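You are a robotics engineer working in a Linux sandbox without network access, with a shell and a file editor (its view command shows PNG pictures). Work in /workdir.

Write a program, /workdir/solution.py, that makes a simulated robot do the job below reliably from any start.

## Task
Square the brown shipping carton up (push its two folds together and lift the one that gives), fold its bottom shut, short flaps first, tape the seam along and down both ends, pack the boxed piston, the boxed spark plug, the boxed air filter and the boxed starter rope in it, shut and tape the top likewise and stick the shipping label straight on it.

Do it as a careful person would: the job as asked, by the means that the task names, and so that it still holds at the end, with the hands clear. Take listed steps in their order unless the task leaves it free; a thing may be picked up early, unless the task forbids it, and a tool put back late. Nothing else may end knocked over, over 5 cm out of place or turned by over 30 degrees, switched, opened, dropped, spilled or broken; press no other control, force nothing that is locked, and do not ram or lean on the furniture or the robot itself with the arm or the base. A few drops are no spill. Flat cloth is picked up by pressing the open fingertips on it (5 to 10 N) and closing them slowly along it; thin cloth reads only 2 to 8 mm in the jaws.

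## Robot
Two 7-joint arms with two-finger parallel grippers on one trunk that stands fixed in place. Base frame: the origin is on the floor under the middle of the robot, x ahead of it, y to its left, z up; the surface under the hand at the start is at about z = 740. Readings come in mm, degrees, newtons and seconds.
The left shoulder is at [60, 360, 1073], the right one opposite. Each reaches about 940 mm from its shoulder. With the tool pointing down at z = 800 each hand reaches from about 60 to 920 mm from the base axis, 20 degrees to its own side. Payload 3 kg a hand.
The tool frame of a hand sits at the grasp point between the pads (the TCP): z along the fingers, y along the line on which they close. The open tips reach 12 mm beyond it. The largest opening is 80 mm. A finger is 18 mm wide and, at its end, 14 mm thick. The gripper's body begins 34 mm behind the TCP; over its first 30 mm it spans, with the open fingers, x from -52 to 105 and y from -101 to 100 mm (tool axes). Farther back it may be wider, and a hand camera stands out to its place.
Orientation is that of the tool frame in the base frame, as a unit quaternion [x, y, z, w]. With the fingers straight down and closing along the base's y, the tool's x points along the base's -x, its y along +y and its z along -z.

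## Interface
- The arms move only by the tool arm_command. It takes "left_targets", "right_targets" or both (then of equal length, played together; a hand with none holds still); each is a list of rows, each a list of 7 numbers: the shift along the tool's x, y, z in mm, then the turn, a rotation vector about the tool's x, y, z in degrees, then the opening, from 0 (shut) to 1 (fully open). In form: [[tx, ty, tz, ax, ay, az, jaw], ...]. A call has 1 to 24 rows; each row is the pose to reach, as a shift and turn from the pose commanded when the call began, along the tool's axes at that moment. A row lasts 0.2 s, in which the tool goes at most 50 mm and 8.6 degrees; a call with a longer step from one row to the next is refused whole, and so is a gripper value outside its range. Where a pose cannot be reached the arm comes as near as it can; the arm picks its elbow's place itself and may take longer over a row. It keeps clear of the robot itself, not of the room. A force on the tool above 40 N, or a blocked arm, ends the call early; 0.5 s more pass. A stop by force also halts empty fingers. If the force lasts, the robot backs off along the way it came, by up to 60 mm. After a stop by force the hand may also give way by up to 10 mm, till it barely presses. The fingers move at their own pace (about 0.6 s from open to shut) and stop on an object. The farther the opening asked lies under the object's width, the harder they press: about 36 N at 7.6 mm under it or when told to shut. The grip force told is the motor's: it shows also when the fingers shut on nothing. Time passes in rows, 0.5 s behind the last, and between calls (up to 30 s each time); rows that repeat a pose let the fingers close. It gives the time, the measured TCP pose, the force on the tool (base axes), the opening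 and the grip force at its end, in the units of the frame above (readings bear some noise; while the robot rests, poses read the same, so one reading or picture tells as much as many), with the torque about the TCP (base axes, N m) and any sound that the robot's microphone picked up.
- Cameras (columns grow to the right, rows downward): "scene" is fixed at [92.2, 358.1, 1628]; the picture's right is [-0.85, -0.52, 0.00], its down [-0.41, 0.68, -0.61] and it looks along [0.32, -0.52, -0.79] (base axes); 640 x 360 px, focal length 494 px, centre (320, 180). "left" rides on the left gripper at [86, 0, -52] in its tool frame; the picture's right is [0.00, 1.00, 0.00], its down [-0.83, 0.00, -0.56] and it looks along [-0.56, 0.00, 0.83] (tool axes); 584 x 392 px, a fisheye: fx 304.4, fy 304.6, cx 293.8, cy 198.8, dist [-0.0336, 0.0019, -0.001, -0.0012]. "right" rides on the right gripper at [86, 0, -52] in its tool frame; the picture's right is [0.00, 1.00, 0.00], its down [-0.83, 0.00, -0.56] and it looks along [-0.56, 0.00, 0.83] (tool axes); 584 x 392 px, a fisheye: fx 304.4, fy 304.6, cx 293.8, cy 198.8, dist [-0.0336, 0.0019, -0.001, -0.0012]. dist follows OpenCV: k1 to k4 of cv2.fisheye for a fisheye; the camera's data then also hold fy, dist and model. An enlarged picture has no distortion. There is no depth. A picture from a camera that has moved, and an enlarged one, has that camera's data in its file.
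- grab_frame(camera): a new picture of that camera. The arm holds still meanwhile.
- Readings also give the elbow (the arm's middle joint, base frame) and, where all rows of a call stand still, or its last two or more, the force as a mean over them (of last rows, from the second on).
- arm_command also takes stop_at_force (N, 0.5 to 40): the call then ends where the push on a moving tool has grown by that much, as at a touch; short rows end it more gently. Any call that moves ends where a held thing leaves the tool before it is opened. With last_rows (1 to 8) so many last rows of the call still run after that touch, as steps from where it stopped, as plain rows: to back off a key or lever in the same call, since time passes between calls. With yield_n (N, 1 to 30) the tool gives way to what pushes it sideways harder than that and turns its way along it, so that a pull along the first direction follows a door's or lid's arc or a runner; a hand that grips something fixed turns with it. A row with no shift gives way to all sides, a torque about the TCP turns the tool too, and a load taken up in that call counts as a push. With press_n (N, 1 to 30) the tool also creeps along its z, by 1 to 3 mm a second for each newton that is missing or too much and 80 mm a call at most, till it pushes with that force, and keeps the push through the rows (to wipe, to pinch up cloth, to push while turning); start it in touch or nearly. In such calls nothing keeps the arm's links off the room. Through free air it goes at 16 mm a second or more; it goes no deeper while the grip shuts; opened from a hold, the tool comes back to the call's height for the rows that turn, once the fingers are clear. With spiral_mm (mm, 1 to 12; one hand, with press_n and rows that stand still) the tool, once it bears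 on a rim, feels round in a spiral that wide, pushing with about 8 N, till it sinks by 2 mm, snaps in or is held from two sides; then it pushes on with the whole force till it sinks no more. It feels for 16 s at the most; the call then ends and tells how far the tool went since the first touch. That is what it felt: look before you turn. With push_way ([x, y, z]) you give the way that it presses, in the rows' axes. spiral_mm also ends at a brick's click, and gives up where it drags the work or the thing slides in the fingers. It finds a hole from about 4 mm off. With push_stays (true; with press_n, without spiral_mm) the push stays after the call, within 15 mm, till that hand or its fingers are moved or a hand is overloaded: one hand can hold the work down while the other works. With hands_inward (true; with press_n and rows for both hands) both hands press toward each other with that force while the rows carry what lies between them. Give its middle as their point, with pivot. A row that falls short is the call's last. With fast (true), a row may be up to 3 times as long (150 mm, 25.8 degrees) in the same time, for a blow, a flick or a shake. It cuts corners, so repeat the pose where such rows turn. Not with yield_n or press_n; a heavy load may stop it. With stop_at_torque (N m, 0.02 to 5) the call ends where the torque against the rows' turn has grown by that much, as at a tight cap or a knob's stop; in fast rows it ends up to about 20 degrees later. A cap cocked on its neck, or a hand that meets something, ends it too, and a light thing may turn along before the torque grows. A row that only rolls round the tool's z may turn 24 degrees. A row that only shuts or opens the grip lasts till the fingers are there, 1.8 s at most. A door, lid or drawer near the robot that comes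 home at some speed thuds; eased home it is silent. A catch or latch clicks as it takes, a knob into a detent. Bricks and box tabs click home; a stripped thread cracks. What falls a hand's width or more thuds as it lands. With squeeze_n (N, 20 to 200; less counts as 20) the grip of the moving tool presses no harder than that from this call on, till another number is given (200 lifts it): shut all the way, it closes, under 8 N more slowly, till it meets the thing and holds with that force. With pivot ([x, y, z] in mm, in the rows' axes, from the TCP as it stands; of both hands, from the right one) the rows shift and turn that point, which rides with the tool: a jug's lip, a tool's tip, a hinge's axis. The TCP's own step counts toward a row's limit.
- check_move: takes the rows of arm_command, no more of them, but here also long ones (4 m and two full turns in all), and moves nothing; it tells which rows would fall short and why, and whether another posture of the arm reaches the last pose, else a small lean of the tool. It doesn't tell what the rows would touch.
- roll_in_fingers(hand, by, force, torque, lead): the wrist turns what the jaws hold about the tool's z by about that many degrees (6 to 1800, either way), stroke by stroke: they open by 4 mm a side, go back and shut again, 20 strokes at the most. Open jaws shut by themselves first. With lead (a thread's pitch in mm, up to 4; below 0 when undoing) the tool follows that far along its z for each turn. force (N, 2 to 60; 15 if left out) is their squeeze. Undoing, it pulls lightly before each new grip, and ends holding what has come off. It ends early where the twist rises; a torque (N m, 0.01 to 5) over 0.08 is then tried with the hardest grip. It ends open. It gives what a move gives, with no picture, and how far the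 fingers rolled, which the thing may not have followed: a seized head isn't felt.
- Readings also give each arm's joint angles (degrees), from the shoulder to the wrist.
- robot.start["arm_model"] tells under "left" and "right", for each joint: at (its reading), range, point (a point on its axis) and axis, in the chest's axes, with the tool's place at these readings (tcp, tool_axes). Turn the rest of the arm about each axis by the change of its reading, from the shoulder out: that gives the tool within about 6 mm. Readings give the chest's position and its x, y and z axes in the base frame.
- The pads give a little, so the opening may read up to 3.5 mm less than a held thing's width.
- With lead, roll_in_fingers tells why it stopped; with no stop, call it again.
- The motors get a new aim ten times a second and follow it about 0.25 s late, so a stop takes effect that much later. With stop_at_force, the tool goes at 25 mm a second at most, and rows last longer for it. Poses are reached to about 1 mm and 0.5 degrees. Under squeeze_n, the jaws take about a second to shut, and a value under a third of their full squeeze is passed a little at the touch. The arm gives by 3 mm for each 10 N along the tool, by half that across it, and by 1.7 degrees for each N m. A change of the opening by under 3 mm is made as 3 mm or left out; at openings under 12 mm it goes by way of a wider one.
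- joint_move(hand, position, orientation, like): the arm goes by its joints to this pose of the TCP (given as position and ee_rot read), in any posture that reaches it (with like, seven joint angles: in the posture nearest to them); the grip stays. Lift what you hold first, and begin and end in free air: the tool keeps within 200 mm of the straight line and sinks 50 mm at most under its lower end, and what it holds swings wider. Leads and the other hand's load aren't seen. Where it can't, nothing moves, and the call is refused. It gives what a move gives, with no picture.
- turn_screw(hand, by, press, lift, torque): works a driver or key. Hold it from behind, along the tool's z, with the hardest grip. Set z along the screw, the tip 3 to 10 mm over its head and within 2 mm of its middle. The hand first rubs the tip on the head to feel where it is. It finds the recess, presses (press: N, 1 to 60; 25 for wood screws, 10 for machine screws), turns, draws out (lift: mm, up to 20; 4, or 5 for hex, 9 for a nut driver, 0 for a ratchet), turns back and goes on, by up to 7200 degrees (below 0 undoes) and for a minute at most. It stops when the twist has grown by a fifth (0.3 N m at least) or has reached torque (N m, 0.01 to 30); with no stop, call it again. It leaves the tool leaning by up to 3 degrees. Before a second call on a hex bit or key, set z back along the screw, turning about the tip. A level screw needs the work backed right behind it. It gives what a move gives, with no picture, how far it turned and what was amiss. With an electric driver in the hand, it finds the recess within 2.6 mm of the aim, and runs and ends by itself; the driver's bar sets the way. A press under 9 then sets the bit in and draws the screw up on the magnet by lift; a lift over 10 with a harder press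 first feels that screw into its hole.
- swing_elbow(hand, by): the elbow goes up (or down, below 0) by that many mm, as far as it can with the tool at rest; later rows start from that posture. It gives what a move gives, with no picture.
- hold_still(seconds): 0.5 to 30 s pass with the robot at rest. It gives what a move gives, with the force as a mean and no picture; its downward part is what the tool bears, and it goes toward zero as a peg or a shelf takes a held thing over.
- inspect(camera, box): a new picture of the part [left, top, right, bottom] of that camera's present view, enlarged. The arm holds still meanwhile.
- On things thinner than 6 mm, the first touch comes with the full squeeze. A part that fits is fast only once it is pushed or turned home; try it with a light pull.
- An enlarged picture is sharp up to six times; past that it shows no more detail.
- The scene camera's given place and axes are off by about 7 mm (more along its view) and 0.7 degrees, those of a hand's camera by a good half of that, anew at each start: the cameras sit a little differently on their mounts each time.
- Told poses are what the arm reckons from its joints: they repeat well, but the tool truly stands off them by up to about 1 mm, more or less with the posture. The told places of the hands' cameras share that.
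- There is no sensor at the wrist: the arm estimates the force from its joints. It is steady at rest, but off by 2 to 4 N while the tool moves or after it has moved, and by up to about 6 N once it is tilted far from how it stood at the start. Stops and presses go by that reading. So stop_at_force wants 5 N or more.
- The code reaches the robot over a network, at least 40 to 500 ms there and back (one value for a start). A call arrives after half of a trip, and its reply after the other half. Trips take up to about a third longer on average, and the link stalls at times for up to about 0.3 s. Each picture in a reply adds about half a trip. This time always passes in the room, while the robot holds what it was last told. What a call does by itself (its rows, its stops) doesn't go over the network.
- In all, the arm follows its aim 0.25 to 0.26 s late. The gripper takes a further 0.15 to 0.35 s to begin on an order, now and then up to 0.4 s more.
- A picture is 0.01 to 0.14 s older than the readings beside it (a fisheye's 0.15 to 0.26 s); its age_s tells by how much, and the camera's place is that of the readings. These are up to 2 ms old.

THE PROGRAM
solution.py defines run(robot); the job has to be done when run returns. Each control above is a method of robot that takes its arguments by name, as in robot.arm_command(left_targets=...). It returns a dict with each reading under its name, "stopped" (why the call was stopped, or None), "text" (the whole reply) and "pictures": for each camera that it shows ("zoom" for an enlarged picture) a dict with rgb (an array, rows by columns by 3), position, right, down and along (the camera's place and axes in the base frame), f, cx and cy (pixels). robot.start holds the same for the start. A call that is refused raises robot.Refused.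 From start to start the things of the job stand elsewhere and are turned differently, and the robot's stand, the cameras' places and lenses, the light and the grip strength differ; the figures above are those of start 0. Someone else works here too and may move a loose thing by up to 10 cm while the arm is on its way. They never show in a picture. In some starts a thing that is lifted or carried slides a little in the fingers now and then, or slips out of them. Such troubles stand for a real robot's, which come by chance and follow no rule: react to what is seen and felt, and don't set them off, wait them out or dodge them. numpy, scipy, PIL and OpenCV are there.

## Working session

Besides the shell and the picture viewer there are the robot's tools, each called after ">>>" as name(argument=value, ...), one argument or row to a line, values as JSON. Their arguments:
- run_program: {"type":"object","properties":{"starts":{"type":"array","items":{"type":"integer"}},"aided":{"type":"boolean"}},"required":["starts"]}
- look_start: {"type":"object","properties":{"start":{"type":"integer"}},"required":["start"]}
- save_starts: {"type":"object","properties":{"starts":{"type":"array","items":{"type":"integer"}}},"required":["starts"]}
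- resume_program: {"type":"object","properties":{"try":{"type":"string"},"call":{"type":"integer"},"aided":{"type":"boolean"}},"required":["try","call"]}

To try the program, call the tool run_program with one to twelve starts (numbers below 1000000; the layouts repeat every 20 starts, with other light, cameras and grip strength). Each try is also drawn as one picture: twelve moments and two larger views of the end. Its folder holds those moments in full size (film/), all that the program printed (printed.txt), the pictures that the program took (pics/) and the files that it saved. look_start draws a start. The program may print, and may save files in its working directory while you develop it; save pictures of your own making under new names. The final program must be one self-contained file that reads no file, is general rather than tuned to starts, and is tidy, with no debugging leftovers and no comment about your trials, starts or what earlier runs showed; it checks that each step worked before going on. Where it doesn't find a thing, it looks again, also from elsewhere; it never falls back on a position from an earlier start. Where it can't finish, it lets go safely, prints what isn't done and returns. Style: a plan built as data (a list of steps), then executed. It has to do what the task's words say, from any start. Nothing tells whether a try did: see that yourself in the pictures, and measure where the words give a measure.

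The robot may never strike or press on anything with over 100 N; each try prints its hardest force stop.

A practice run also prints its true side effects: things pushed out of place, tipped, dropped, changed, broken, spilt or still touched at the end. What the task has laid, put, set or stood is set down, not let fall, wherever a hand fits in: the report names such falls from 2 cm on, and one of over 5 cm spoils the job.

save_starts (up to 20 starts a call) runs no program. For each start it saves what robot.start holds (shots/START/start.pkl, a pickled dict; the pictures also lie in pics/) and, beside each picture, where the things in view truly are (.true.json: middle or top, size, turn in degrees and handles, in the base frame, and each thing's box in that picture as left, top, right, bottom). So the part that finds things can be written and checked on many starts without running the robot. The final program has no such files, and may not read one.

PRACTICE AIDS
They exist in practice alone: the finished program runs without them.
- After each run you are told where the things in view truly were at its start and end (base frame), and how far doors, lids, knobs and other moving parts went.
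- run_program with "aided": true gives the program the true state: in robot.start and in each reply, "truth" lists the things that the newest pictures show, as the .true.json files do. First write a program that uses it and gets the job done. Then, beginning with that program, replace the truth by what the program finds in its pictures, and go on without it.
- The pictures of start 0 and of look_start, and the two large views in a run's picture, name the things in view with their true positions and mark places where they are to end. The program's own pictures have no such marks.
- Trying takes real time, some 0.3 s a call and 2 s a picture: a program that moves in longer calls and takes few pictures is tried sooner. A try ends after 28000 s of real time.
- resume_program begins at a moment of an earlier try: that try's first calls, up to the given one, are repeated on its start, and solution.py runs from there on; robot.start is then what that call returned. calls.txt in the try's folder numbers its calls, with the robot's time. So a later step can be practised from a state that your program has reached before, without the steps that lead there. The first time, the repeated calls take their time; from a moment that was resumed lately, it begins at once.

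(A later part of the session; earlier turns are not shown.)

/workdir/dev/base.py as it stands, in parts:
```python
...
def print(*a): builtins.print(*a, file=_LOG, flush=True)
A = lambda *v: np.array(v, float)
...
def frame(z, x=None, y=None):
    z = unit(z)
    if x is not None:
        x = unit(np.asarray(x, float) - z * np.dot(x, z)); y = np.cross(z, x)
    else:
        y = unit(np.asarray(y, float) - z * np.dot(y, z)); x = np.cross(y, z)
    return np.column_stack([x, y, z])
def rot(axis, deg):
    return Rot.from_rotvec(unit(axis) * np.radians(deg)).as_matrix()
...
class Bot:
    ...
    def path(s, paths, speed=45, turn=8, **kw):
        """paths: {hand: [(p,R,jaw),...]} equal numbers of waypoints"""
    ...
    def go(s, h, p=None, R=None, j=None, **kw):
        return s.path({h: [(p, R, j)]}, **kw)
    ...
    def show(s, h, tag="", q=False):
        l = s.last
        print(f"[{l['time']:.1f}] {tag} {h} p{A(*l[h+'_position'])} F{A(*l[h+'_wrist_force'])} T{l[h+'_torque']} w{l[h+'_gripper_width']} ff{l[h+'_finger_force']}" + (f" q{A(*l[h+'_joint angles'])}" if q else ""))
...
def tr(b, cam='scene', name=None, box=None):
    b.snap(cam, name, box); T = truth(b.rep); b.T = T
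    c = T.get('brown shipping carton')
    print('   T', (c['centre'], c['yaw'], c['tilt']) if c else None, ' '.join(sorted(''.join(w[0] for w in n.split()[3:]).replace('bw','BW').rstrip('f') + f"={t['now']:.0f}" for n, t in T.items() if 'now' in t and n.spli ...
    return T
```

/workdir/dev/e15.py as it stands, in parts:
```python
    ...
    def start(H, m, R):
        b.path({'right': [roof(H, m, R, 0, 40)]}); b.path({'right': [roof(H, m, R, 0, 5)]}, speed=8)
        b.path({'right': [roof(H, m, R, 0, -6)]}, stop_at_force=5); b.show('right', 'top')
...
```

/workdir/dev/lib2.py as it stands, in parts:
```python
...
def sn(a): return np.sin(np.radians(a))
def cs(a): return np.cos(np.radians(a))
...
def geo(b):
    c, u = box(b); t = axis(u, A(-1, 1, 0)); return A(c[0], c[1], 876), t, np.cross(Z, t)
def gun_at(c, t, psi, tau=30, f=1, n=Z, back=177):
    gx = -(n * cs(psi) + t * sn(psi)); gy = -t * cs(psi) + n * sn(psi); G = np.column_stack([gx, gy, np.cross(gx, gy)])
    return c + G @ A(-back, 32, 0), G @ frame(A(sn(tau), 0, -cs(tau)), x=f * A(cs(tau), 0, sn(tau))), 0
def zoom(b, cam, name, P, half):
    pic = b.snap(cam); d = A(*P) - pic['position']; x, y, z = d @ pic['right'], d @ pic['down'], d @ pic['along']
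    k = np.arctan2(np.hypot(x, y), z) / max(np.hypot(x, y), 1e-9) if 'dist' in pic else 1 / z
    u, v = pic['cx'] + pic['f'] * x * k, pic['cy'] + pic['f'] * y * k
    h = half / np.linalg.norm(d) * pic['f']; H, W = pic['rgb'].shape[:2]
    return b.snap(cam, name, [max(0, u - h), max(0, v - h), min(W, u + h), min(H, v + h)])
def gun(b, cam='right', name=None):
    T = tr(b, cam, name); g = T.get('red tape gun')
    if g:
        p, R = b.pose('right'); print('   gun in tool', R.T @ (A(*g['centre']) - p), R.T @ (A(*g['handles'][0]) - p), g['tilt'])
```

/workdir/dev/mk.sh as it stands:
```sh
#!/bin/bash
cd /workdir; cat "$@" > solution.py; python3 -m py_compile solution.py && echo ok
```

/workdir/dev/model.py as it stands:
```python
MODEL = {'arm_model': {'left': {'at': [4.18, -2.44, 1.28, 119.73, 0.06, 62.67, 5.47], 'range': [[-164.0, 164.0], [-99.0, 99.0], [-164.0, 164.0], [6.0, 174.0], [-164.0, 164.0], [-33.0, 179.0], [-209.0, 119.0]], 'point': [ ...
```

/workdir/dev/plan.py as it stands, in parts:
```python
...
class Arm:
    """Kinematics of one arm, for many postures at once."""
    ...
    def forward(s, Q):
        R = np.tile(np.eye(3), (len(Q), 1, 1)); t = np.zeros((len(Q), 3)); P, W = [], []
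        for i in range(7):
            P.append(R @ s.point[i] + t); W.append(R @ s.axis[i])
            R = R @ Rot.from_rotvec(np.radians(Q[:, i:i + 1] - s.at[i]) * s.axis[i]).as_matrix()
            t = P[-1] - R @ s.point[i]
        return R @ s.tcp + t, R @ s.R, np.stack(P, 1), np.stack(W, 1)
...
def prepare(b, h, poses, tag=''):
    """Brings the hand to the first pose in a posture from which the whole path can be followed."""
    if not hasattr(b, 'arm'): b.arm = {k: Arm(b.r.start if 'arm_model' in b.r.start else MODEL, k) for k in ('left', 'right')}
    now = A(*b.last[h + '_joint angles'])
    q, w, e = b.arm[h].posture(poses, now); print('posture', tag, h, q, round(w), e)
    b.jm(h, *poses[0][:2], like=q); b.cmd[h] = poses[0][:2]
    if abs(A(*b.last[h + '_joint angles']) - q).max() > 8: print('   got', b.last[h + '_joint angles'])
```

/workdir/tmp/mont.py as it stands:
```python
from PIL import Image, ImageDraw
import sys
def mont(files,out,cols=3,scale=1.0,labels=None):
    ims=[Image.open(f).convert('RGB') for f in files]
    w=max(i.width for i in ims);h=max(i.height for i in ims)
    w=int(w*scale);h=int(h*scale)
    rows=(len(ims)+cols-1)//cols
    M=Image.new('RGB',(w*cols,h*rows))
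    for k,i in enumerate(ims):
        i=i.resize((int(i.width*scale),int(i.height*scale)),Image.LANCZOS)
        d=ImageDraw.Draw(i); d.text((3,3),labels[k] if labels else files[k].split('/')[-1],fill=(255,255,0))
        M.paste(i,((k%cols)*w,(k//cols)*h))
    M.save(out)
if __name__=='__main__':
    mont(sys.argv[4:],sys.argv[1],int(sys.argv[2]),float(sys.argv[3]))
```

View /workdir/tmp/a.png

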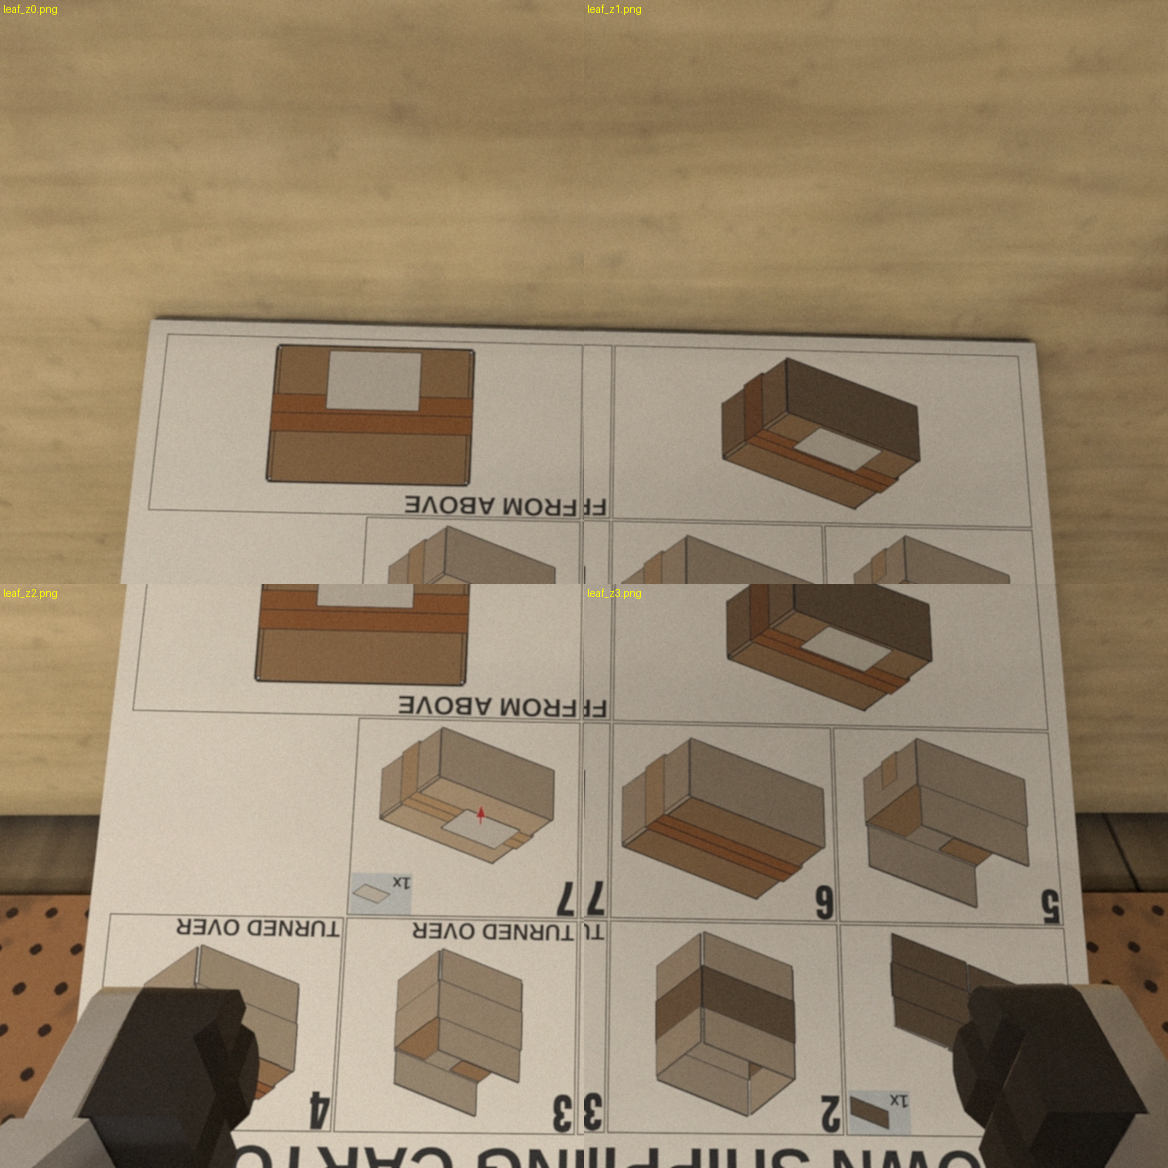

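```bash
cd /workdir
cat > dev/e16.py <<'EOF'
def run(robot):
    b = Bot(robot); c, t, s = geo(b); top = 930.5; tau = 24
    g = b.T['red tape gun']; Q = rot(Z, g['yaw']); G = A(*g['centre']) + rot(Z, g['yaw'] - 2) @ A(-88.5, -20, 0) + Q @ A(52, 0, 0); print(g['handles'])
    R = Q @ frame(A(sn(tau), 0, -cs(tau)), x=A(cs(tau), 0, sn(tau)))
    prepare(b, 'right', [(G + 200 * Z, R), (G, R)]); b.go('right', G + 40 * Z, R, .55); b.go('right', G, speed=8)
    b.path({'right': [(None, None, 0)] * 6}); b.show('right'); gun(b, name='g0')
    b.go('right', G + 100 * Z, speed=10); b.show('right'); gun(b, name='g1'); b.go('right', G + 350 * Z, speed=25)
    g = lambda l, z, psi: gun_at(A(c[0], c[1], top + z) + l * t, t, psi, tau)
    prepare(b, 'right', [g(-190, 100, 0), g(-160, -60, 0), g(-135, 12, 0), g(0, 12, 10), g(135, 12, 55), g(135, -65, 55)]); gun(b, name='g2')
    P = A(c[0], c[1], top + 12.4) + 70 * t; R = frame(-Z - .2 * t, x=t)
    prepare(b, 'left', [(P + 120 * Z + 80 * t, R), (P, R)]); b.go('left', P + 70 * Z, R, 1); b.go('left', P + 25 * Z, speed=8); b.go('left', P + 8 * Z, j=.6, speed=4); b.go('left', P - 3 * Z, speed=2); b.show('left'); tr(b)
    c, t, s = geo(b)
    b.path({'right': [g(-160, -55, 0)]}, speed=20); b.path({'right': [g(-125, -55, 0)]}, stop_at_force=5); b.show('right', 'wall'); gun(b, name='g3')
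    l = (b.cmd['right'][0] - g(0, -55, 0)[0]) @ t; print('l', l)
    b.path({'right': [g(l + 2, -55, 0)]}); b.show('right', 'press'); gun(b, name='g4')
    b.path({'right': [g(l + 2, -25, 0)]}, speed=5); b.show('right', 'up'); gun(b, name='g5')
    b.path({'right': [g(l + 2, -2, 0)] + [g(l + 12 - 10 * cs(a), -2 + 11.5 * sn(a), 0) for a in (30, 60, 90)]}, speed=4); b.show('right', 'corner'); gun(b, name='g6')
    b.path({'right': [g(-75, 9.5, 0)]}, speed=5); b.show('right', 'top'); gun(b, name='g7'); zoom(b, 'scene', 'z1', c + 50 * Z - 80 * t, 150)
EOF
dev/mk.sh dev/base.py dev/model.py dev/plan.py dev/lib2.py dev/e16.py
```

```text
ok
```

>>> resume_program(
  try="024_start33",
  call=144,
  aided=true,
)

```text
start 33: the program ran to its end; ended at 333 s after 31 calls; force stops 0; side effects: parcel back bottom is still touched; parcel front bottom is still touched; parcel gun is still touched; picture: runs/026_start33/film.png
truly, at the start (base frame, mm): brown shipping carton middle [580.0, -95.0, 742.0], turned -90.0 degrees; boxed piston middle [519.0, 248.0, 768.0], turned -150.0 degrees; brown shipping carton inside top [535.0, -95.0, 828.0], turned -90.0 degrees; boxed spark plug middle [625.0, 142.0, 753.0], turned -115.0 degrees; boxed air filter middle [640.0, 289.0, 757.0], turned -136.0 degrees; boxed starter rope middle [502.0, 122.0, 755.0], turned 109.0 degrees; shipping label middle [720.0, 150.0, 815.0], turned -90.0 degrees; brown shipping carton back top flap middle [674.0, -265.0, 752.0], turned to 0.0 degrees (shut 90.0, open 0.0); brown shipping carton back wall middle [580.0, -265.0, 752.0], turned to 178.0 degrees (shut 90.0, open 0.0); brown shipping carton front top flap middle [674.0, -95.0, 742.0], turned to 0.0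 degrees (shut 90.0, open 0.0); brown shipping carton left top flap middle [670.0, -60.0, 749.0], turned to 0.0 degrees (shut 90.0, open 0.0); brown shipping carton left wall middle [580.0, -60.0, 749.0], turned to 2.0 degrees (shut 90.0, open 0.0); brown shipping carton back bottom flap middle [486.0, -265.0, 752.0], turned to 0.0 degrees (shut 90.0, open 0.0); carton leaflet middle [959.0, -230.0, 873.0], turned -90.0 degrees; label feeder middle [746.0, 150.0, 777.0], turned -90.0 degrees; brown shipping carton front bottom flap middle [486.0, -95.0, 742.0], turned to 0.0 degrees (shut 90.0, open 0.0)
truly, at the end (base frame, mm): brown shipping carton middle [449.0, -199.0, 876.0], turned -51.0 degrees; boxed piston middle [519.0, 248.0, 768.0], turned -150.0 degrees; brown shipping carton inside top [516.0, -144.0, 921.0], turned -51.0 degrees; boxed spark plug middle [625.0, 142.0, 753.0], turned -115.0 degrees; boxed air filter middle [640.0, 289.0, 757.0], turned -136.0 degrees; boxed starter rope middle [502.0, 122.0, 755.0], turned 109.0 degrees; shipping label middle [720.0, 150.0, 815.0], turned -90.0 degrees; brown shipping carton back bottom flap middle [550.0, -117.0, 929.0], turned to 88.1 degrees (shut 90.0, open 0.0); brown shipping carton front bottom flap middle [482.0, -172.0, 929.0], turned to 88.1 degrees (shut 90.0, open 0.0); red tape gun middle [625.0, -284.0, 1080.0], turned 132.0 degrees; brown shipping carton left bottom flap middle [466.0, -83.0, 918.0], turned to 96.3 degrees (shut 90.0, open 0.0); brown shipping carton right bottom flap middle [566.0, -206.0, 924.0], turned to 89.6 degrees (shut 90.0, open 0.0); brown shipping carton back wall middle [584.0, -90.0, 876.0], turned to 90.3 degrees (shut 90.0, open 0.0); brown shipping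 carton left wall middle [440.0, -50.0, 876.0], turned to 89.7 degrees (shut 90.0, open 0.0); brown shipping carton right wall middle [593.0, -239.0, 876.0], turned to 89.7 degrees (shut 90.0, open 0.0); brown shipping carton back top flap middle [583.0, -91.0, 783.0], turned to 1.0 degrees (shut 90.0, open 0.0)
truly, parts that move: brown shipping carton back top flap turns from 90 (shut) to 0 (open) degrees: 0 at the start, 0 to 1.5 on the way, 1 at the end; brown shipping carton back wall turns from 90 (shut) to 0 (open) degrees: 178 at the start, 90.2 to 178 on the way, 90.3 at the end; brown shipping carton front top flap turns from 90 (shut) to 0 (open) degrees: 0 at the start, 0 to 1.6 on the way, 1.4 at the end; brown shipping carton left top flap turns from 90 (shut) to 0 (open) degrees: 0 at the start, -0.1 to 0 on the way, -0.1 at the end; brown shipping carton left wall turns from 90 (shut) to 0 (open) degrees: 2 at the start, 2 to 89.8 on the way, 89.7 at the end; brown shipping carton back bottom flap turns from 90 (shut) to 0 (open) degrees: 0 at the start, 0 to 88.2 on the way, 88.1 at the end; brown shipping carton front bottom flap turns from 90 (shut) to 0 (open) degrees: 0 at the start, 0 to 88.3 on the way, 88.1 at the end; brown shipping carton right bottom flap turns from 90 (shut) to 0 (open) degrees: 88 at the start, 88 to 89.7 on the way, 89.6 at the end
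```

```bash
cd /workdir; dev/lg 70 170; dev/mv 3 0.7 g0 g2 g4 g5 g7 z1
```

```text
runs/026_start33
   T ([478.0, -238.0, 876.0], -52.0, 90) bb=41 fb=41 lb=97 lw=89 rb=88 rt=0 rw=89
   box [ 547.5 -185.5  876. ] -52.0
[[501.0, -526.0, 769.0]]
posture  right [-112.8   50.7   90.6  139.4  -72.8   39.1 -155.3] 25 [ -90.6   61.3   57.3  130.  -108.1   28.1 -134.7]
[285.4]  right p[ 557.4 -524.2  769.2] F[ 0.4 -0.7  0.2] T[0.12, 0.21, -0.07] w21.8 ff42.7
   T ([478.0, -238.0, 876.0], -52.0, 90) bt=2 fb=41 ft=1 lw=89 rb=88 rt=0 rw=89
   gun in tool [ 33.9 -16.9  15.4] [-51.6  -0.2 -22.9] 0
[289.3]  right p[ 557.  -523.9  868.5] F[-0.1  0.5 -4.5] T[-0.18, 0.41, -0.16] w21.8 ff43.1
   T ([478.0, -238.0, 876.0], -52.0, 90) bb=41 bt=2 fb=41 ft=1 rb=88 rt=0 rw=89
   gun in tool [ 34.2 -17.6  15.7] [-51.4   0.2 -22.3] 0
posture  right [ -72.6  -14.1   60.6  121.3   90.9   51.  -101.9] 0 [ -27.4  -86.4  102.1  138.7  152.8    5.1 -114.3]
   T ([478.0, -238.0, 876.0], -52.0, 90) bb=41 fb=41 lb=97 lw=89 rb=88 rw=89
   gun in tool [ 34.  -17.4  14.7] [-51.9  -0.9 -23.3] 90
posture  left [ 25.9   1.   21.2 121.9   0.8  45.9  -5.4] 33 [ 30.   24.1  18.7 110.2 -11.   36.    2.7]
  off left [1.1 0.5 5.3] 0.2
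  off left [0.8 0.3 5.6] 0.3
[310.8]  left p[ 505.2 -130.   945.5] F[ 2.1 -1.2 10.3] T[0.23, -0.02, 0.11] w47.5 ff0.0
   T ([479.0, -237.0, 876.0], -52.0, 90) bb=87 fb=87 ft=1 lb=96 lt=-0 lw=89 rb=90
   T ([479.0, -237.0, 876.0], -52.0, 90) bb=88 fb=88 ft=1 lb=96 lt=-0 lw=89 rb=90
   box [ 548.  -184.5  876. ] -52.0
STOP stopped in row 1 (right hand): the force on the tool changed by as much as was asked; the commanded pose now lies on the row's lin
[317.3] wall right p[ 649.7 -314.9 1052.7] F[-1.1 -1.1 -3.8] T[0.01, 0.17, -0.41] w21.8 ff42.5
   T ([478.0, -237.0, 876.0], -51.0, 90) bb=86 fb=86 lb=96 lt=-0 lw=89 rb=90 rw=89
   gun in tool [ 33.7 -17.5  15.2] [-51.5   0.3 -22.9] 90
l -133.369374310936
[319.5] press right p[ 649.3 -315.4 1052.5] F[ 1.4 -5.6 -3.3] T[-0.59, -0.42, -0.45] w21.8 ff43.3
   T ([478.0, -237.0, 876.0], -51.0, 90) bb=86 fb=86 lb=96 lt=-0 lw=89 rb=90 rw=89
   gun in tool [ 33.6 -17.7  14.6] [-51.6  -0.1 -23.1] 90
   > heard: rip
[322.5] up right p[ 649.6 -314.2 1082.5] F[ 1.  -3.9 -2.6] T[-0.57, -0.17, -0.58] w21.8 ff42.8
   T ([479.0, -236.0, 876.0], -51.0, 90) bb=86 fb=86 ft=2 lb=96 lt=-0 lw=88 rb=90
   gun in tool [ 33.7 -17.9  14.2] [-51.4   0.3 -23.4] 90
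   > heard: rip, rip
[326.8] corner right p[ 643.3 -307.3 1117.4] F[ 1.5 -4.2 -2.6] T[-0.56, -0.3, -0.54] w21.8 ff43.0
   T ([478.0, -236.0, 876.0], -51.0, 90) bb=86 fb=86 ft=1 lb=96 lt=-0 lw=90 rb=90
   gun in tool [ 34.2 -17.1  15.4] [-51.6   0.  -23.2] 90
[330.6] top right p[ 614.7 -270.3 1118.4] F[ 1.2 -2.3 -0.8] T[-0.3, -0.1, -0.61] w21.8 ff42.9
   T ([449.0, -200.0, 876.0], -51.0, 90) bb=88 bt=1 fb=88 lb=96 lw=90 rb=90 rw=90
   gun in tool [ 35.1 -17.3  15.4] [-51.    0.2 -22.2] 90
```

View /workdir/tmp/a.png

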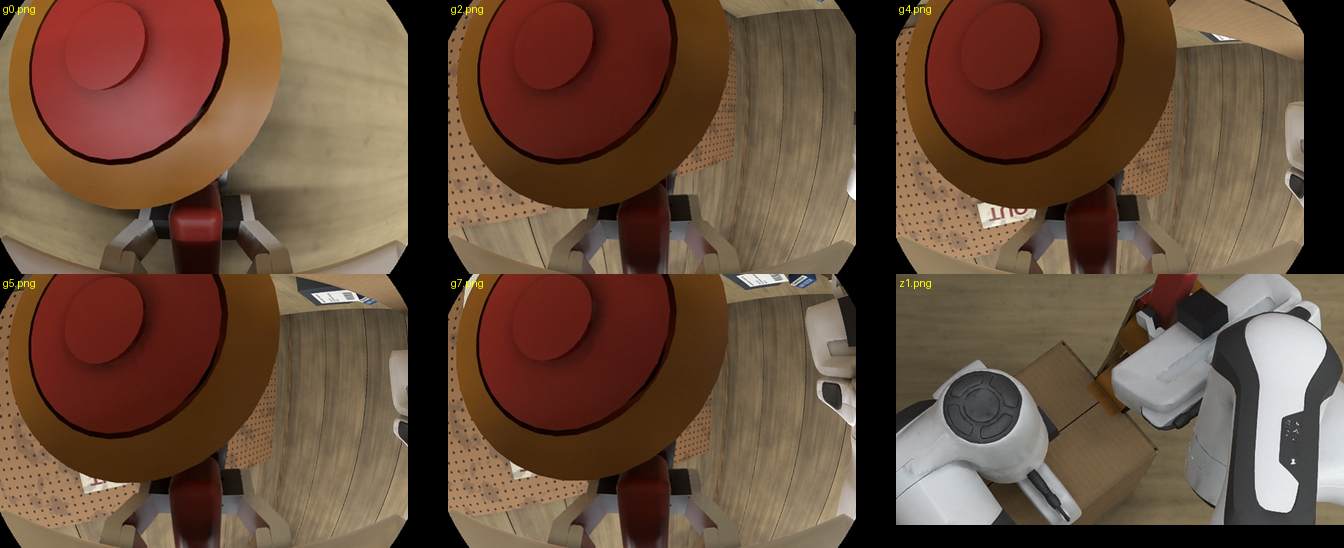

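```bash
cd /workdir
tail -32 runs/026_start33/calls.txt | head -22 | tr '\n' ';'
cat > dev/e17.py <<'EOF'
def run(robot):
    b = Bot(robot); b.jaw['right'] = 0; top = 930.5; tau = 24
    c, t, s = geo(b); g = lambda l, z, psi: gun_at(A(c[0], c[1], top + z) + l * t, t, psi, tau)
    def st(tag): b.show('left', tag); b.show('right', tag); tr(b)
    b.go('left', b.cmd['left'][0] - 8 * Z, speed=2); st('hold')
    b.path({'right': [g(-160, -55, 0)]}, speed=20); b.show('right', 'free'); b.path({'right': [g(-125, -55, 0)]}, stop_at_force=5)
    l = (b.cmd['right'][0] - g(0, -55, 0)[0]) @ t; print('l', l)
    b.path({'right': [g(l + 1, -55, 0)]}); st('press')
    b.path({'right': [g(l + 1, -25, 0)]}, speed=5); st('up')
    b.path({'right': [g(l + 1, 0, 0), g(l + 1, 6, 0), g(l + 4, 13, 0), g(l + 12, 14, 0), g(l + 22, 12, 0)]}, speed=4); st('corner')
    b.path({'right': [g(-100, 9, 0), g(-75, 8, 0)]}, speed=5); st('top'); zoom(b, 'scene', 'z1', c + 50 * Z - 80 * t, 120)
    b.go('left', b.cmd['left'][0] + 20 * Z, speed=5); st('off')
    R = frame(-Z * cs(30) + s * sn(30), x=-s); P = A(c[0], c[1], top) - 62 * s - 10 * t - R @ A(8.7, 0, 12.4)
    b.go('left', b.cmd['left'][0] + 40 * Z - 60 * s); b.go('left', P + 50 * Z + 60 * t, R, .5); b.go('left', P + 10 * Z, speed=15); b.go('left', P - 8 * Z, speed=3); st('side')
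    b.path({'right': [g(0, 8, 15)]}, speed=6, turn=2); st('mid'); zoom(b, 'scene', 'z2', c + 50 * Z - 40 * t, 150)
    b.path({'right': [g(112, 8, 55)]}, speed=6, turn=2); st('end'); b.show('right', q=True); zoom(b, 'scene', 'z3', c + 50 * Z, 170)
    b.path({'right': [g(122, 10, 55), g(131, 7, 55), g(135, 0, 55), g(134, -10, 55)]}, speed=3); st('corner')
    b.path({'right': [g(134, -60, 55)]}, speed=5); st('down'); zoom(b, 'scene', 'z4', c + 50 * Z + 60 * t, 150)
    for psi in (45, 38, 30, 20):
        l = 123 + max(11, 26 * cs(psi) - 11 * sn(psi) - 1)
        b.path({'right': [g(l, -60, psi)]}, speed=3, turn=2); st(psi)
    zoom(b, 'scene', 'z5', c + 50 * Z + 60 * t, 150)
EOF
dev/mk.sh dev/base.py dev/model.py dev/plan.py dev/lib2.py dev/e17.py
```

```text
144 274.1 s grab_frame;145 274.8 s grab_frame;146 278.9 s joint_move;147 280.8 s arm_command;148 282.8 s arm_command;149 285.4 s arm_command;150 285.9 s grab_frame;151 289.3 s arm_command;152 289.8 s grab_frame;153 293.2 s arm_command;154 299.4 s joint_move;155 299.9 s grab_frame;156 302.8 s joint_move;157 304.5 s arm_command;158 306.7 s arm_command;159 308.7 s arm_command;160 310.8 s arm_command;161 311.4 s grab_frame;162 312.0 s grab_frame;163 314.8 s arm_command;164 317.3 s arm_command;165 317.8 s grab_frame;ok
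```

>>> resume_program(
  try="026_start33",
  call=161,
  aided=true,
)

```text
start 33: the program ran to its end; ended at 391 s after 47 calls; force stops 1, the hardest at 40 N; side effects: parcel gun is still touched; pressed on the robot itself with the arm or base; picture: runs/027_start33/film.png
truly, at the start (base frame, mm): brown shipping carton middle [580.0, -95.0, 742.0], turned -90.0 degrees; boxed piston middle [519.0, 248.0, 768.0], turned -150.0 degrees; brown shipping carton inside top [535.0, -95.0, 828.0], turned -90.0 degrees; boxed spark plug middle [625.0, 142.0, 753.0], turned -115.0 degrees; boxed air filter middle [640.0, 289.0, 757.0], turned -136.0 degrees; boxed starter rope middle [502.0, 122.0, 755.0], turned 109.0 degrees; shipping label middle [720.0, 150.0, 815.0], turned -90.0 degrees; brown shipping carton back top flap middle [674.0, -265.0, 752.0], turned to 0.0 degrees (shut 90.0, open 0.0); brown shipping carton back wall middle [580.0, -265.0, 752.0], turned to 178.0 degrees (shut 90.0, open 0.0); brown shipping carton front top flap middle [674.0, -95.0, 742.0], turned to 0.0 degrees (shut 90.0, open 0.0); brown shipping carton left top flap middle [670.0, -60.0, 749.0], turned to 0.0 degrees (shut 90.0, open 0.0); brown shipping carton left wall middle [580.0, -60.0, 749.0], turned to 2.0 degrees (shut 90.0, open 0.0); brown shipping carton back bottom flap middle [486.0, -265.0, 752.0], turned to 0.0 degrees (shut 90.0, open 0.0); carton leaflet middle [959.0, -230.0, 873.0], turned -90.0 degrees; label feeder middle [746.0, 150.0, 777.0], turned -90.0 degrees; brown shipping carton front bottom flap middle [486.0, -95.0, 742.0], turned to 0.0 degrees (shut 90.0, open 0.0)
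truly, at the end (base frame, mm): brown shipping carton middle [480.0, -236.0, 876.0], turned -52.0 degrees; boxed piston middle [519.0, 248.0, 768.0], turned -150.0 degrees; brown shipping carton inside top [548.0, -182.0, 921.0], turned -52.0 degrees; boxed spark plug middle [625.0, 142.0, 753.0], turned -115.0 degrees; boxed air filter middle [640.0, 289.0, 757.0], turned -136.0 degrees; boxed starter rope middle [502.0, 122.0, 755.0], turned 109.0 degrees; shipping label middle [720.0, 150.0, 815.0], turned -90.0 degrees; brown shipping carton back bottom flap middle [585.0, -158.0, 927.0], turned to 90.4 degrees (shut 90.0, open 0.0); red tape gun middle [465.0, -78.0, 1058.0], turned -49.0 degrees; brown shipping carton back wall middle [619.0, -131.0, 876.0], turned to 91.5 degrees (shut 90.0, open 0.0); brown shipping carton right bottom flap middle [599.0, -244.0, 921.0], turned to 92.5 degrees (shut 90.0, open 0.0); brown shipping carton front bottom flap middle [514.0, -209.0, 927.0], turned to 90.5 degrees (shut 90.0, open 0.0); brown shipping carton left bottom flap middle [500.0, -122.0, 918.0], turned to 96.4 degrees (shut 90.0, open 0.0); brown shipping carton right wall middle [626.0, -279.0, 876.0], turned to 88.5 degrees (shut 90.0, open 0.0); brown shipping carton left wall middle [474.0, -88.0, 876.0], turned to 88.5 degrees (shut 90.0, open 0.0); brown shipping carton back top flap middle [617.0, -132.0, 783.0], turned to 2.7 degrees (shut 90.0, open 0.0)
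truly, parts that move: brown shipping carton back top flap turns from 90 (shut) to 0 (open) degrees: 0 at the start, 0 to 3.1 on the way, 2.7 at the end; brown shipping carton back wall turns from 90 (shut) to 0 (open) degrees: 178 at the start, 91.3 to 178 on the way, 91.5 at the end; brown shipping carton front top flap turns from 90 (shut) to 0 (open) degrees: 0 at the start, 0 to 1.5 on the way, 1.5 at the end; brown shipping carton left top flap turns from 90 (shut) to 0 (open) degrees: 0 at the start, -0.1 to 0 on the way, -0.1 at the end; brown shipping carton left wall turns from 90 (shut) to 0 (open) degrees: 2 at the start, 2 to 88.7 on the way, 88.5 at the end; brown shipping carton back bottom flap turns from 90 (shut) to 0 (open) degrees: 0 at the start, 0 to 90.4 on the way, 90.4 at the end; brown shipping carton front bottom flap turns from 90 (shut) to 0 (open) degrees: 0 at the start, 0 to 90.5 on the way, 90.5 at the end; brown shipping carton right bottom flap turns from 90 (shut) to 0 (open) degrees: 88 at the start, 88 to 92.5 on the way, 92.5 at the end
```

```bash
cd /workdir; dev/lg 90 130; dev/mv 3 0.7 z1 z2 z3 z4 z5
```

```text
runs/027_start33
   T ([479.0, -237.0, 876.0], -52.0, 90) bb=88 fb=88 ft=1 lb=96 lt=-0 lw=89 rb=90
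   box [ 548.  -184.5  876. ] -52.0
  off left [0.  0.  4.6] 0.0
[314.0] hold left p[ 505.3 -129.9  942. ] F[-1.5  2.5 18.3] T[0.27, 0.15, 0.09] w47.3 ff0.1
[314.0] hold right p[ 684.  -360.3 1208.1] F[-0.7 -0.6 -2.6] T[0.01, 0.43, -0.45] w21.8 ff42.9
   T ([479.0, -237.0, 876.0], -52.0, 90) bb=90 fb=90 ft=1 lb=96 lt=-0 lw=89 rb=90
[318.1] free right p[ 666.3 -336.7 1052.7] F[-0.8 -1.5 -3.9] T[0.08, 0.31, -0.26] w21.8 ff42.7
  off right [ 0.6 -4.1  0.8] 2.2
l -125.00000000000001
  off right [ 1.1 -3.8  1. ] 2.4
[321.8] press left p[ 505.4 -129.9  942. ] F[-1.7  2.4 18.6] T[0.29, 0.14, 0.09] w47.5 ff0.1
[321.8] press right p[ 645.1 -311.2 1053.5] F[ 3.1 -4.9 -4.4] T[-0.66, -0.59, -0.7] w21.8 ff43.3
   T ([479.0, -237.0, 876.0], -52.0, 90) bb=90 fb=90 lb=96 lt=-0 lw=89 rb=90 rw=89
   > heard: rip
[324.6] up left p[ 505.4 -129.9  942. ] F[-1.3  2.3 18.3] T[0.27, 0.14, 0.09] w47.5 ff0.2
[324.6] up right p[ 643.8 -311.  1082.9] F[ 1.3 -5.4 -4.7] T[-0.64, -0.55, -0.63] w22.0 ff43.1
   T ([479.0, -237.0, 876.0], -52.0, 90) bb=90 fb=90 ft=1 lb=96 lt=-0 lw=89 rb=90
   > heard: rip, rip
[329.7] corner left p[ 505.5 -129.9  942. ] F[-1.   1.8 18.2] T[0.28, 0.14, 0.08] w47.5 ff0.1
[329.7] corner right p[ 630.6 -291.2 1119.4] F[-1.1 -0.1 -4. ] T[0.21, 0.05, -0.55] w21.8 ff42.5
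   T ([479.0, -237.0, 876.0], -52.0, 90) bb=90 fb=90 ft=1 lb=96 lt=-0 lw=89 rb=91
   > heard: rip
  off right [-0.4 -2.3  3.6] 0.1
[332.9] top left p[ 505.5 -130.   941.9] F[-0.2  1.3 17.7] T[0.28, 0.12, 0.08] w47.5 ff0.1
[332.9] top right p[ 613.5 -271.1 1119.1] F[-0.3 -1.9  4.8] T[0.32, 0.35, -0.49] w21.8 ff43.2
   T ([479.0, -237.0, 876.0], -52.0, 90) bb=90 fb=90 ft=1 lb=96 lt=-0 lw=89 rb=92
  off left [-0.4 -0.5 -5.7] 0.3
[337.6] off left p[ 504.9 -130.4  951.7] F[ 1.7  0.2 -1.2] T[0.04, 0.1, -0.02] w48.0 ff0.0
[337.6] off right p[ 613.8 -271.  1119. ] F[-1.  -1.5  5.7] T[0.35, 0.42, -0.51] w21.8 ff42.8
   T ([478.0, -237.0, 876.0], -52.0, 90) bb=90 fb=90 ft=2 lb=96 lt=-0 lw=89 rb=92
  off left [-0.7 -0.4 -5.3] 0.1
  off left [-0.5 -0.2 -5.8] 0.2
  off left [-1.   0.6 -5.2] 0.3
  off left [-0.2 -0.2  5.6] 0.3
[347.2] side left p[ 601.8 -155.2  943.2] F[-2.4  4.1 17.3] T[0.24, 0.1, -0.12] w39.9 ff0.1
[347.2] side right p[ 613.7 -270.6 1118.8] F[ 0.3 -0.5  5.8] T[0.34, 0.33, -0.54] w21.8 ff43.3
   T ([479.0, -237.0, 876.0], -51.0, 90) bb=90 bt=2 fb=90 lb=96 lw=89 rb=92 rw=89
   > heard: rip, rip, rip
[353.1] mid left p[ 602.3 -154.8  943.2] F[-1.1  3.9 16.8] T[0.24, 0.08, -0.16] w39.9 ff0.1
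[353.1] mid right p[ 538.3 -174.3 1121.1] F[ 0.5 -0.2  6.1] T[-0.08, -0.03, -0.41] w21.8 ff44.0
   T ([479.0, -236.0, 876.0], -52.0, 90) bb=90 bt=2 fb=90 lb=96 lw=88 rb=92 rw=88
   > heard: rip, rip, rip
   > heard: rip, rip
STOP right hand out of reach, approached as far as the arm can: row 11 (row 11: the arm would meet the robot's body; short by 4.0 
[365.1] end left p[ 602.4 -154.9  943.2] F[ 0.   2.4 17.1] T[0.25, 0.07, -0.18] w40.0 ff0.0
[365.1] end right p[ 416.8  -19.1 1073.2] F[-1.3 -1.4  2.5] T[-0.31, 0.03, -0.38] w22.5 ff42.8
   T ([479.0, -236.0, 876.0], -52.0, 90) bb=90 bt=2 fb=90 lb=96 lw=88 rb=92 rw=88
[365.1]  right p[ 416.8  -19.1 1073.2] F[-1.3 -1.4  2.5] T[-0.31, 0.03, -0.38] w22.5 ff42.8 q[ -28.2  -68.    85.4  142.2  160.2  
STOP right hand out of reach, approached as far as the arm can: row 5 (row 5: the arm would meet the robot's body; short by 4.0 mm
[369.4] corner left p[ 602.5 -154.9  943.2] F[-0.3  2.5 17.4] T[0.27, 0.07, -0.16] w40.0 ff0.1
[369.4] corner right p[ 410.8  -10.5 1072.3] F[-0.9 -0.7  1.5] T[-0.33, -0.12, -0.41] w22.3 ff42.5
   T ([479.0, -236.0, 876.0], -52.0, 90) bb=90 bt=2 fb=90 lb=96 lw=88 rb=92 rw=88
STOP right hand out of reach, approached as far as the arm can: row 1 (row 1: the arm would meet the robot's body; short by 5.0 mm
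[371.3] down left p[ 602.5 -155.   943.2] F[ 0.2  2.4 17.1] T[0.26, 0.07, -0.16] w40.0 ff0.0
[371.3] down right p[ 410.3  -10.4 1071.9] F[-1.  -0.1  2.6] T[-0.34, -0.14, -0.44] w22.3 ff42.7
   T ([479.0, -236.0, 876.0], -52.0, 90) bb=90 bt=2 fb=90 lb=96 lw=88 rb=92 rw=88
STOP right hand out of reach, approached as far as the arm can: row 2 (row 2: the arm would meet the robot's body; short by 5.0 mm
[375.1] 45 left p[ 602.5 -155.   943.2] F[ 0.1  2.4 17.1] T[0.26, 0.06, -0.15] w40.0 ff0.0
[375.1] 45 right p[ 410.3  -10.4 1071.9] F[-1.  -0.1  2.7] T[-0.35, -0.16, -0.44] w22.3 ff42.7
   T ([479.0, -236.0, 876.0], -52.0, 90) bb=90 bt=2 fb=90 lb=96 lw=88 rb=92 rw=88
   > the right forearm leant on something, up to 109 N
STOP stopped in row 6 (right hand): the arm was blocked (forearm on the robot's body); the commanded pose is now the measured one
[379.5] 38 left p[ 603.3 -154.9  943.7] F[ 3.2 -1.1  0. ] T[0.13, -0.11, -0.21] w39.8 ff0.0
[379.5] 38 right p[ 413.1  -18.  1066.3] F[-0.5 -0.4  0.8] T[-0.46, -0.15, -0.33] w23.2 ff43.2
   T ([479.0, -236.0, 876.0], -52.0, 90) bb=90 bt=2 fb=90 lb=96 lw=88 rb=92 rw=88
   > the right forearm leant on something, up to 79 N
STOP stopped in row 3 (right hand): the arm was blocked (forearm on the robot's body); the commanded pose is now the measured one
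[383.1] 30 left p[ 603.3 -154.9  943.8] F[ 1.7 -0.1 -2.2] T[0.1, -0.13, -0.18] w40.0 ff0.1
[383.1] 30 right p[ 415.1  -22.8 1071.7] F[ 0.1  0.3 -0.5] T[-0.29, 0.09, -0.42] w21.8 ff43.1
   T ([479.0, -236.0, 876.0], -52.0, 90) bb=90 bt=2 fb=90 lb=96 lw=88 rb=92 rw=88
   > the right forearm leant on something, up to 25 N
   > heard: rip, rip, rip
STOP stopped in row 17 (right hand): the force on the tool passed its limit at 40 N (the readings are from after the stop); the co
[388.5] 20 left p[ 604.1 -155.   943.7] F[ 1.6 -0.2  0.8] T[-0.04, 0.15, -0.26] w40.0 ff0.0
[388.5] 20 right p[ 439.3  -47.  1062.7] F[ 0.4  0.8 10.7] T[-1.04, -0.84, -0.21] w32.8 ff42.8
   T ([480.0, -236.0, 876.0], -52.0, 90) bb=90 bt=3 fb=90 lb=96 lw=88 rb=92 rw=88
```

View /workdir/tmp/a.png

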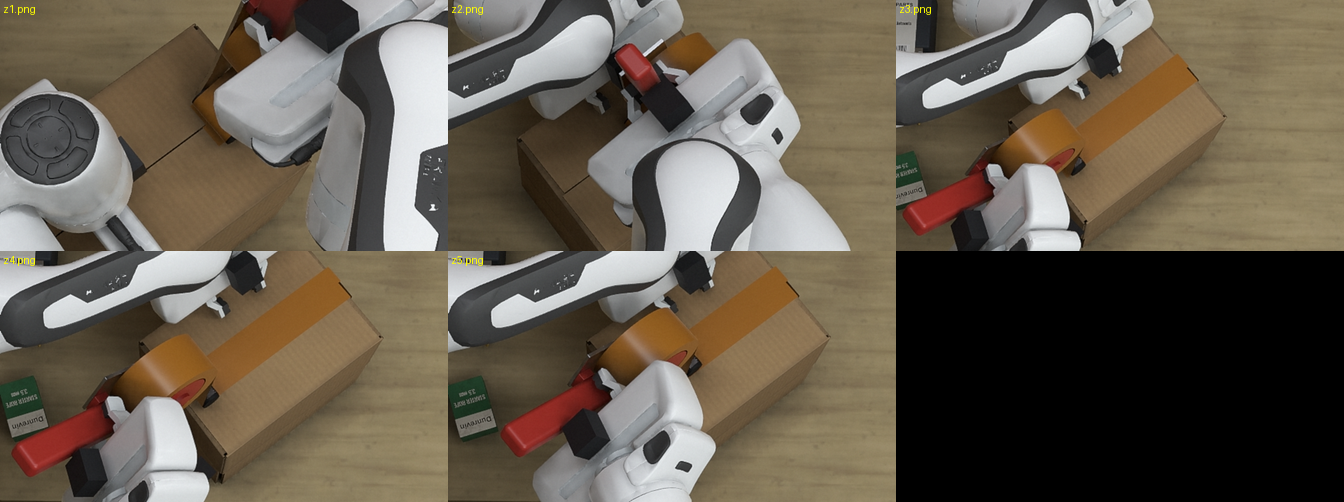

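```bash
cd /workdir
ls runs/027_start33/film; python3 tmp/mont.py tmp/a.png 2 1 $(ls runs/027_start33/film/* | tail -2); python3 -c "
from PIL import Image; print(Image.open('runs/027_start33/film.png').size)"; grep -n "q\[" runs/027_start33/log.txt
```

```text
00_274s.png
01_307s.png
02_315s.png
03_325s.png
04_333s.png
05_338s.png
06_354s.png
07_366s.png
08_372s.png
09_376s.png
10_389s.png
11_391s.png
(1280, 1000)
48:[365.1]  right p[ 416.8  -19.1 1073.2] F[-1.3 -1.4  2.5] T[-0.31, 0.03, -0.38] w22.5 ff42.8 q[ -28.2  -68.    85.4  142.2  160.2    7.9 -143. ]
```

View /workdir/runs/027_start33/film.png

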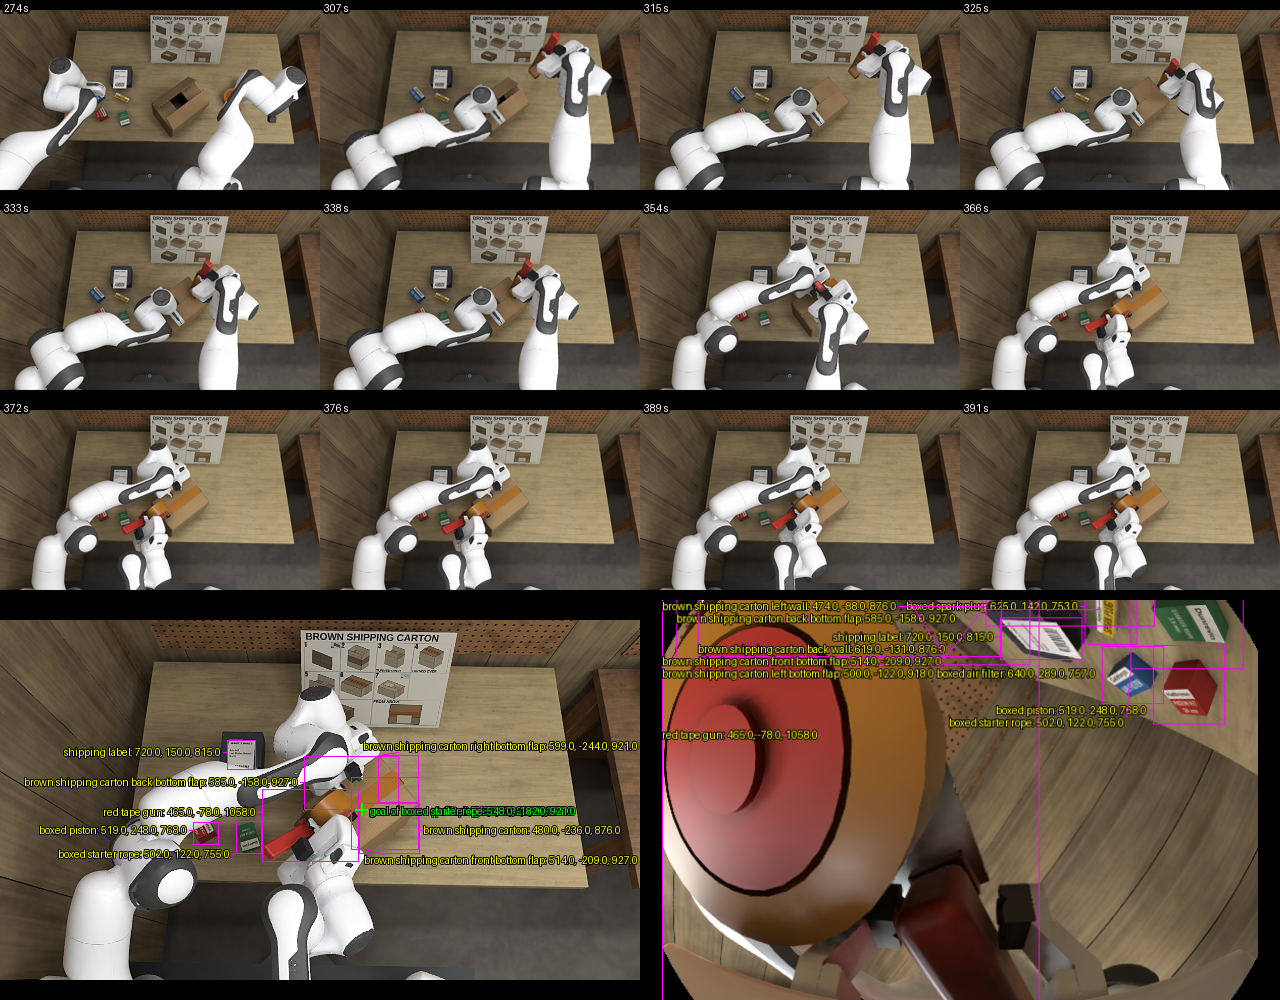

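```bash
cd /workdir; cat > tmp/t.py <<'EOF'
import os; os.chdir('/workdir/tmp')
for f in ('base','model','plan','lib2'): exec(open(f'/workdir/dev/{f}.py').read())
from builtins import print
arm = Arm(MODEL,'right')
for q in ([-28.2,-68,85.4,142.2,160.2,7.9,-143],[0,0,0,90,0,90,0],[14.7, 6.4, 5.2, 121.8, -0.7, 51.9, 20.3]):
    p,R,P,W = arm.forward(np.array([q],float)); print(p); print(np.c_[P[0],W[0]])
print(arm.lo, arm.hi)
import glob
for i in range(20):
    for f in glob.glob(f'/workdir/shots/{i}/pics/*.true.json'):
        T=json.load(open(f)); T=T['things'] if isinstance(T,dict) else T
        for t in T:
            if t['name']=='carton leaflet': print(i,{k:t[k] for k in t if k in('centre','size','yaw','tilt','foot_top_z')}); break
        else: continue
        break
ch=[(pickle.load(open(f'/workdir/shots/{i}/start.pkl','rb'))) for i in range(20)]
print([c['chest position'] for c in ch]); print([c['chest axes'][0] for c in ch])
EOF
python3 tmp/t.py
```

```text
[[ 417.2  -18.8 1073.1]]
[[  60.1 -360.  1072.9    0.     0.     1. ]
 [  60.1 -360.  1072.9    0.5    0.9    0. ]
 [-198.1 -221.5 1191.3   -0.8    0.4    0.4]
 [-157.  -150.2 1197.4   -0.3    0.2   -0.9]
 [ 199.1   -1.2 1125.1    1.     0.2   -0.3]
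 [ 199.1   -1.2 1125.1    0.2    0.1    1. ]
 [ 325.8  -50.4 1098.5    0.9    0.3   -0.3]]
[[ 614.6 -360.  1264.4]]
[[  60.1 -360.  1072.9    0.     0.     1. ]
 [  60.1 -360.  1072.9    0.     1.     0. ]
 [  60.1 -360.  1388.9    0.    -0.     1. ]
 [ 142.6 -360.  1388.9    0.     1.     0. ]
 [ 526.6 -360.  1471.4    1.    -0.     0. ]
 [ 526.6 -360.  1471.4    0.     1.     0. ]
 [ 614.6 -360.  1364.4   -0.    -0.    -1. ]]
[[ 584.8 -171.   998.2]]
[[  60.1 -360.  1072.9    0.     0.     1. ]
 [  60.1 -360.  1072.9   -0.3    1.     0. ]
 [  94.2 -351.  1386.9    0.1    0.     1. ]
 [ 171.3 -323.1 1377.7   -0.3    0.9    0. ]
 [ 502.5 -201.6 1205.3    0.7    0.3   -0.6]
 [ 502.5 -201.6 1205.3   -0.3    0.9    0. ]
 [ 584.9 -171.  1098.2   -0.     0.    -1. ]]
[-164.  -99. -164.    6. -164.  -33. -209.] [164.  99. 164. 174. 164. 179. 119.]
0 {'centre': [779.0, -184.0, 873.0], 'size': [420.0, 193.0, 265.0], 'yaw': -82.0, 'tilt': 0, 'foot_top_z': [740.0, 1005.0]}
1 {'centre': [842.0, -188.0, 873.0], 'size': [420.0, 193.0, 265.0], 'yaw': -92.0, 'tilt': 0, 'foot_top_z': [740.0, 1005.0]}
2 {'centre': [759.0, -203.0, 873.0], 'size': [420.0, 193.0, 265.0], 'yaw': -102.0, 'tilt': 0, 'foot_top_z': [740.0, 1005.0]}
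5 {'centre': [785.0, -230.0, 873.0], 'size': [420.0, 193.0, 265.0], 'yaw': -96.0, 'tilt': 0, 'foot_top_z': [740.0, 1005.0]}
10 {'centre': [827.0, -256.0, 873.0], 'size': [420.0, 193.0, 265.0], 'yaw': -86.0, 'tilt': 0, 'foot_top_z': [740.0, 1005.0]}
11 {'centre': [914.0, -200.0, 873.0], 'size': [420.0, 193.0, 265.0], 'yaw': -87.0, 'tilt': 0, 'foot_top_z': [740.0, 1005.0]}
16 {'centre': [807.0, -297.0, 873.0], 'size': [420.0, 193.0, 265.0], 'yaw': -80.0, 'tilt': 0, 'foot_top_z': [740.0, 1005.0]}
[[0.1, -0.0, 1072.9], [0.2, -0.0, 1072.9], [-0.0, -0.2, 1072.7], [-0.1, -0.0, 1072.9], [0.1, 0.1, 1073.1], [0.0, 0.0, 1072.8], [-0.1, -0.0, 1073.0], [-0.1, 0.1, 1073.0], [0.1, -0.0, 1073.1], [0.2, 0.0, 1073.0], [-0.2, 0.0, 1073.1], [-0.1, -0.0, 1073.0], [0.0, -0.1, 1073.0], [0.1, -0.1, 1072.8], [-0.2, -0.0, 1073.0], [-0.0, 0.0, 1073.3], [-0.1, -0.1, 1072.8], [-0.0, -0.0, 1073.1], [-0.1, 0.1, 1073.1], [-0.0, -0.1, 1073.0]]
[[1.0, 0.0004, 0.0], [1.0, 0.0004, 0.0], [1.0, 0.0004, 0.0], [1.0, 0.0004, 0.0], [1.0, 0.0004, 0.0], [1.0, 0.0004, 0.0], [1.0, 0.0004, 0.0], [1.0, 0.0004, 0.0], [1.0, 0.0004, 0.0], [1.0, 0.0, 0.0], [1.0, 0.0004, 0.0], [1.0, 0.0004, 0.0], [1.0, 0.0004, 0.0], [1.0, 0.0004, 0.0], [1.0, 0.0004, 0.0], [1.0, 0.0004, 0.0], [1.0, 0.0004, 0.0], [1.0, 0.0, 0.0], [1.0, 0.0004, 0.0], [1.0, 0.0, 0.0]]
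```

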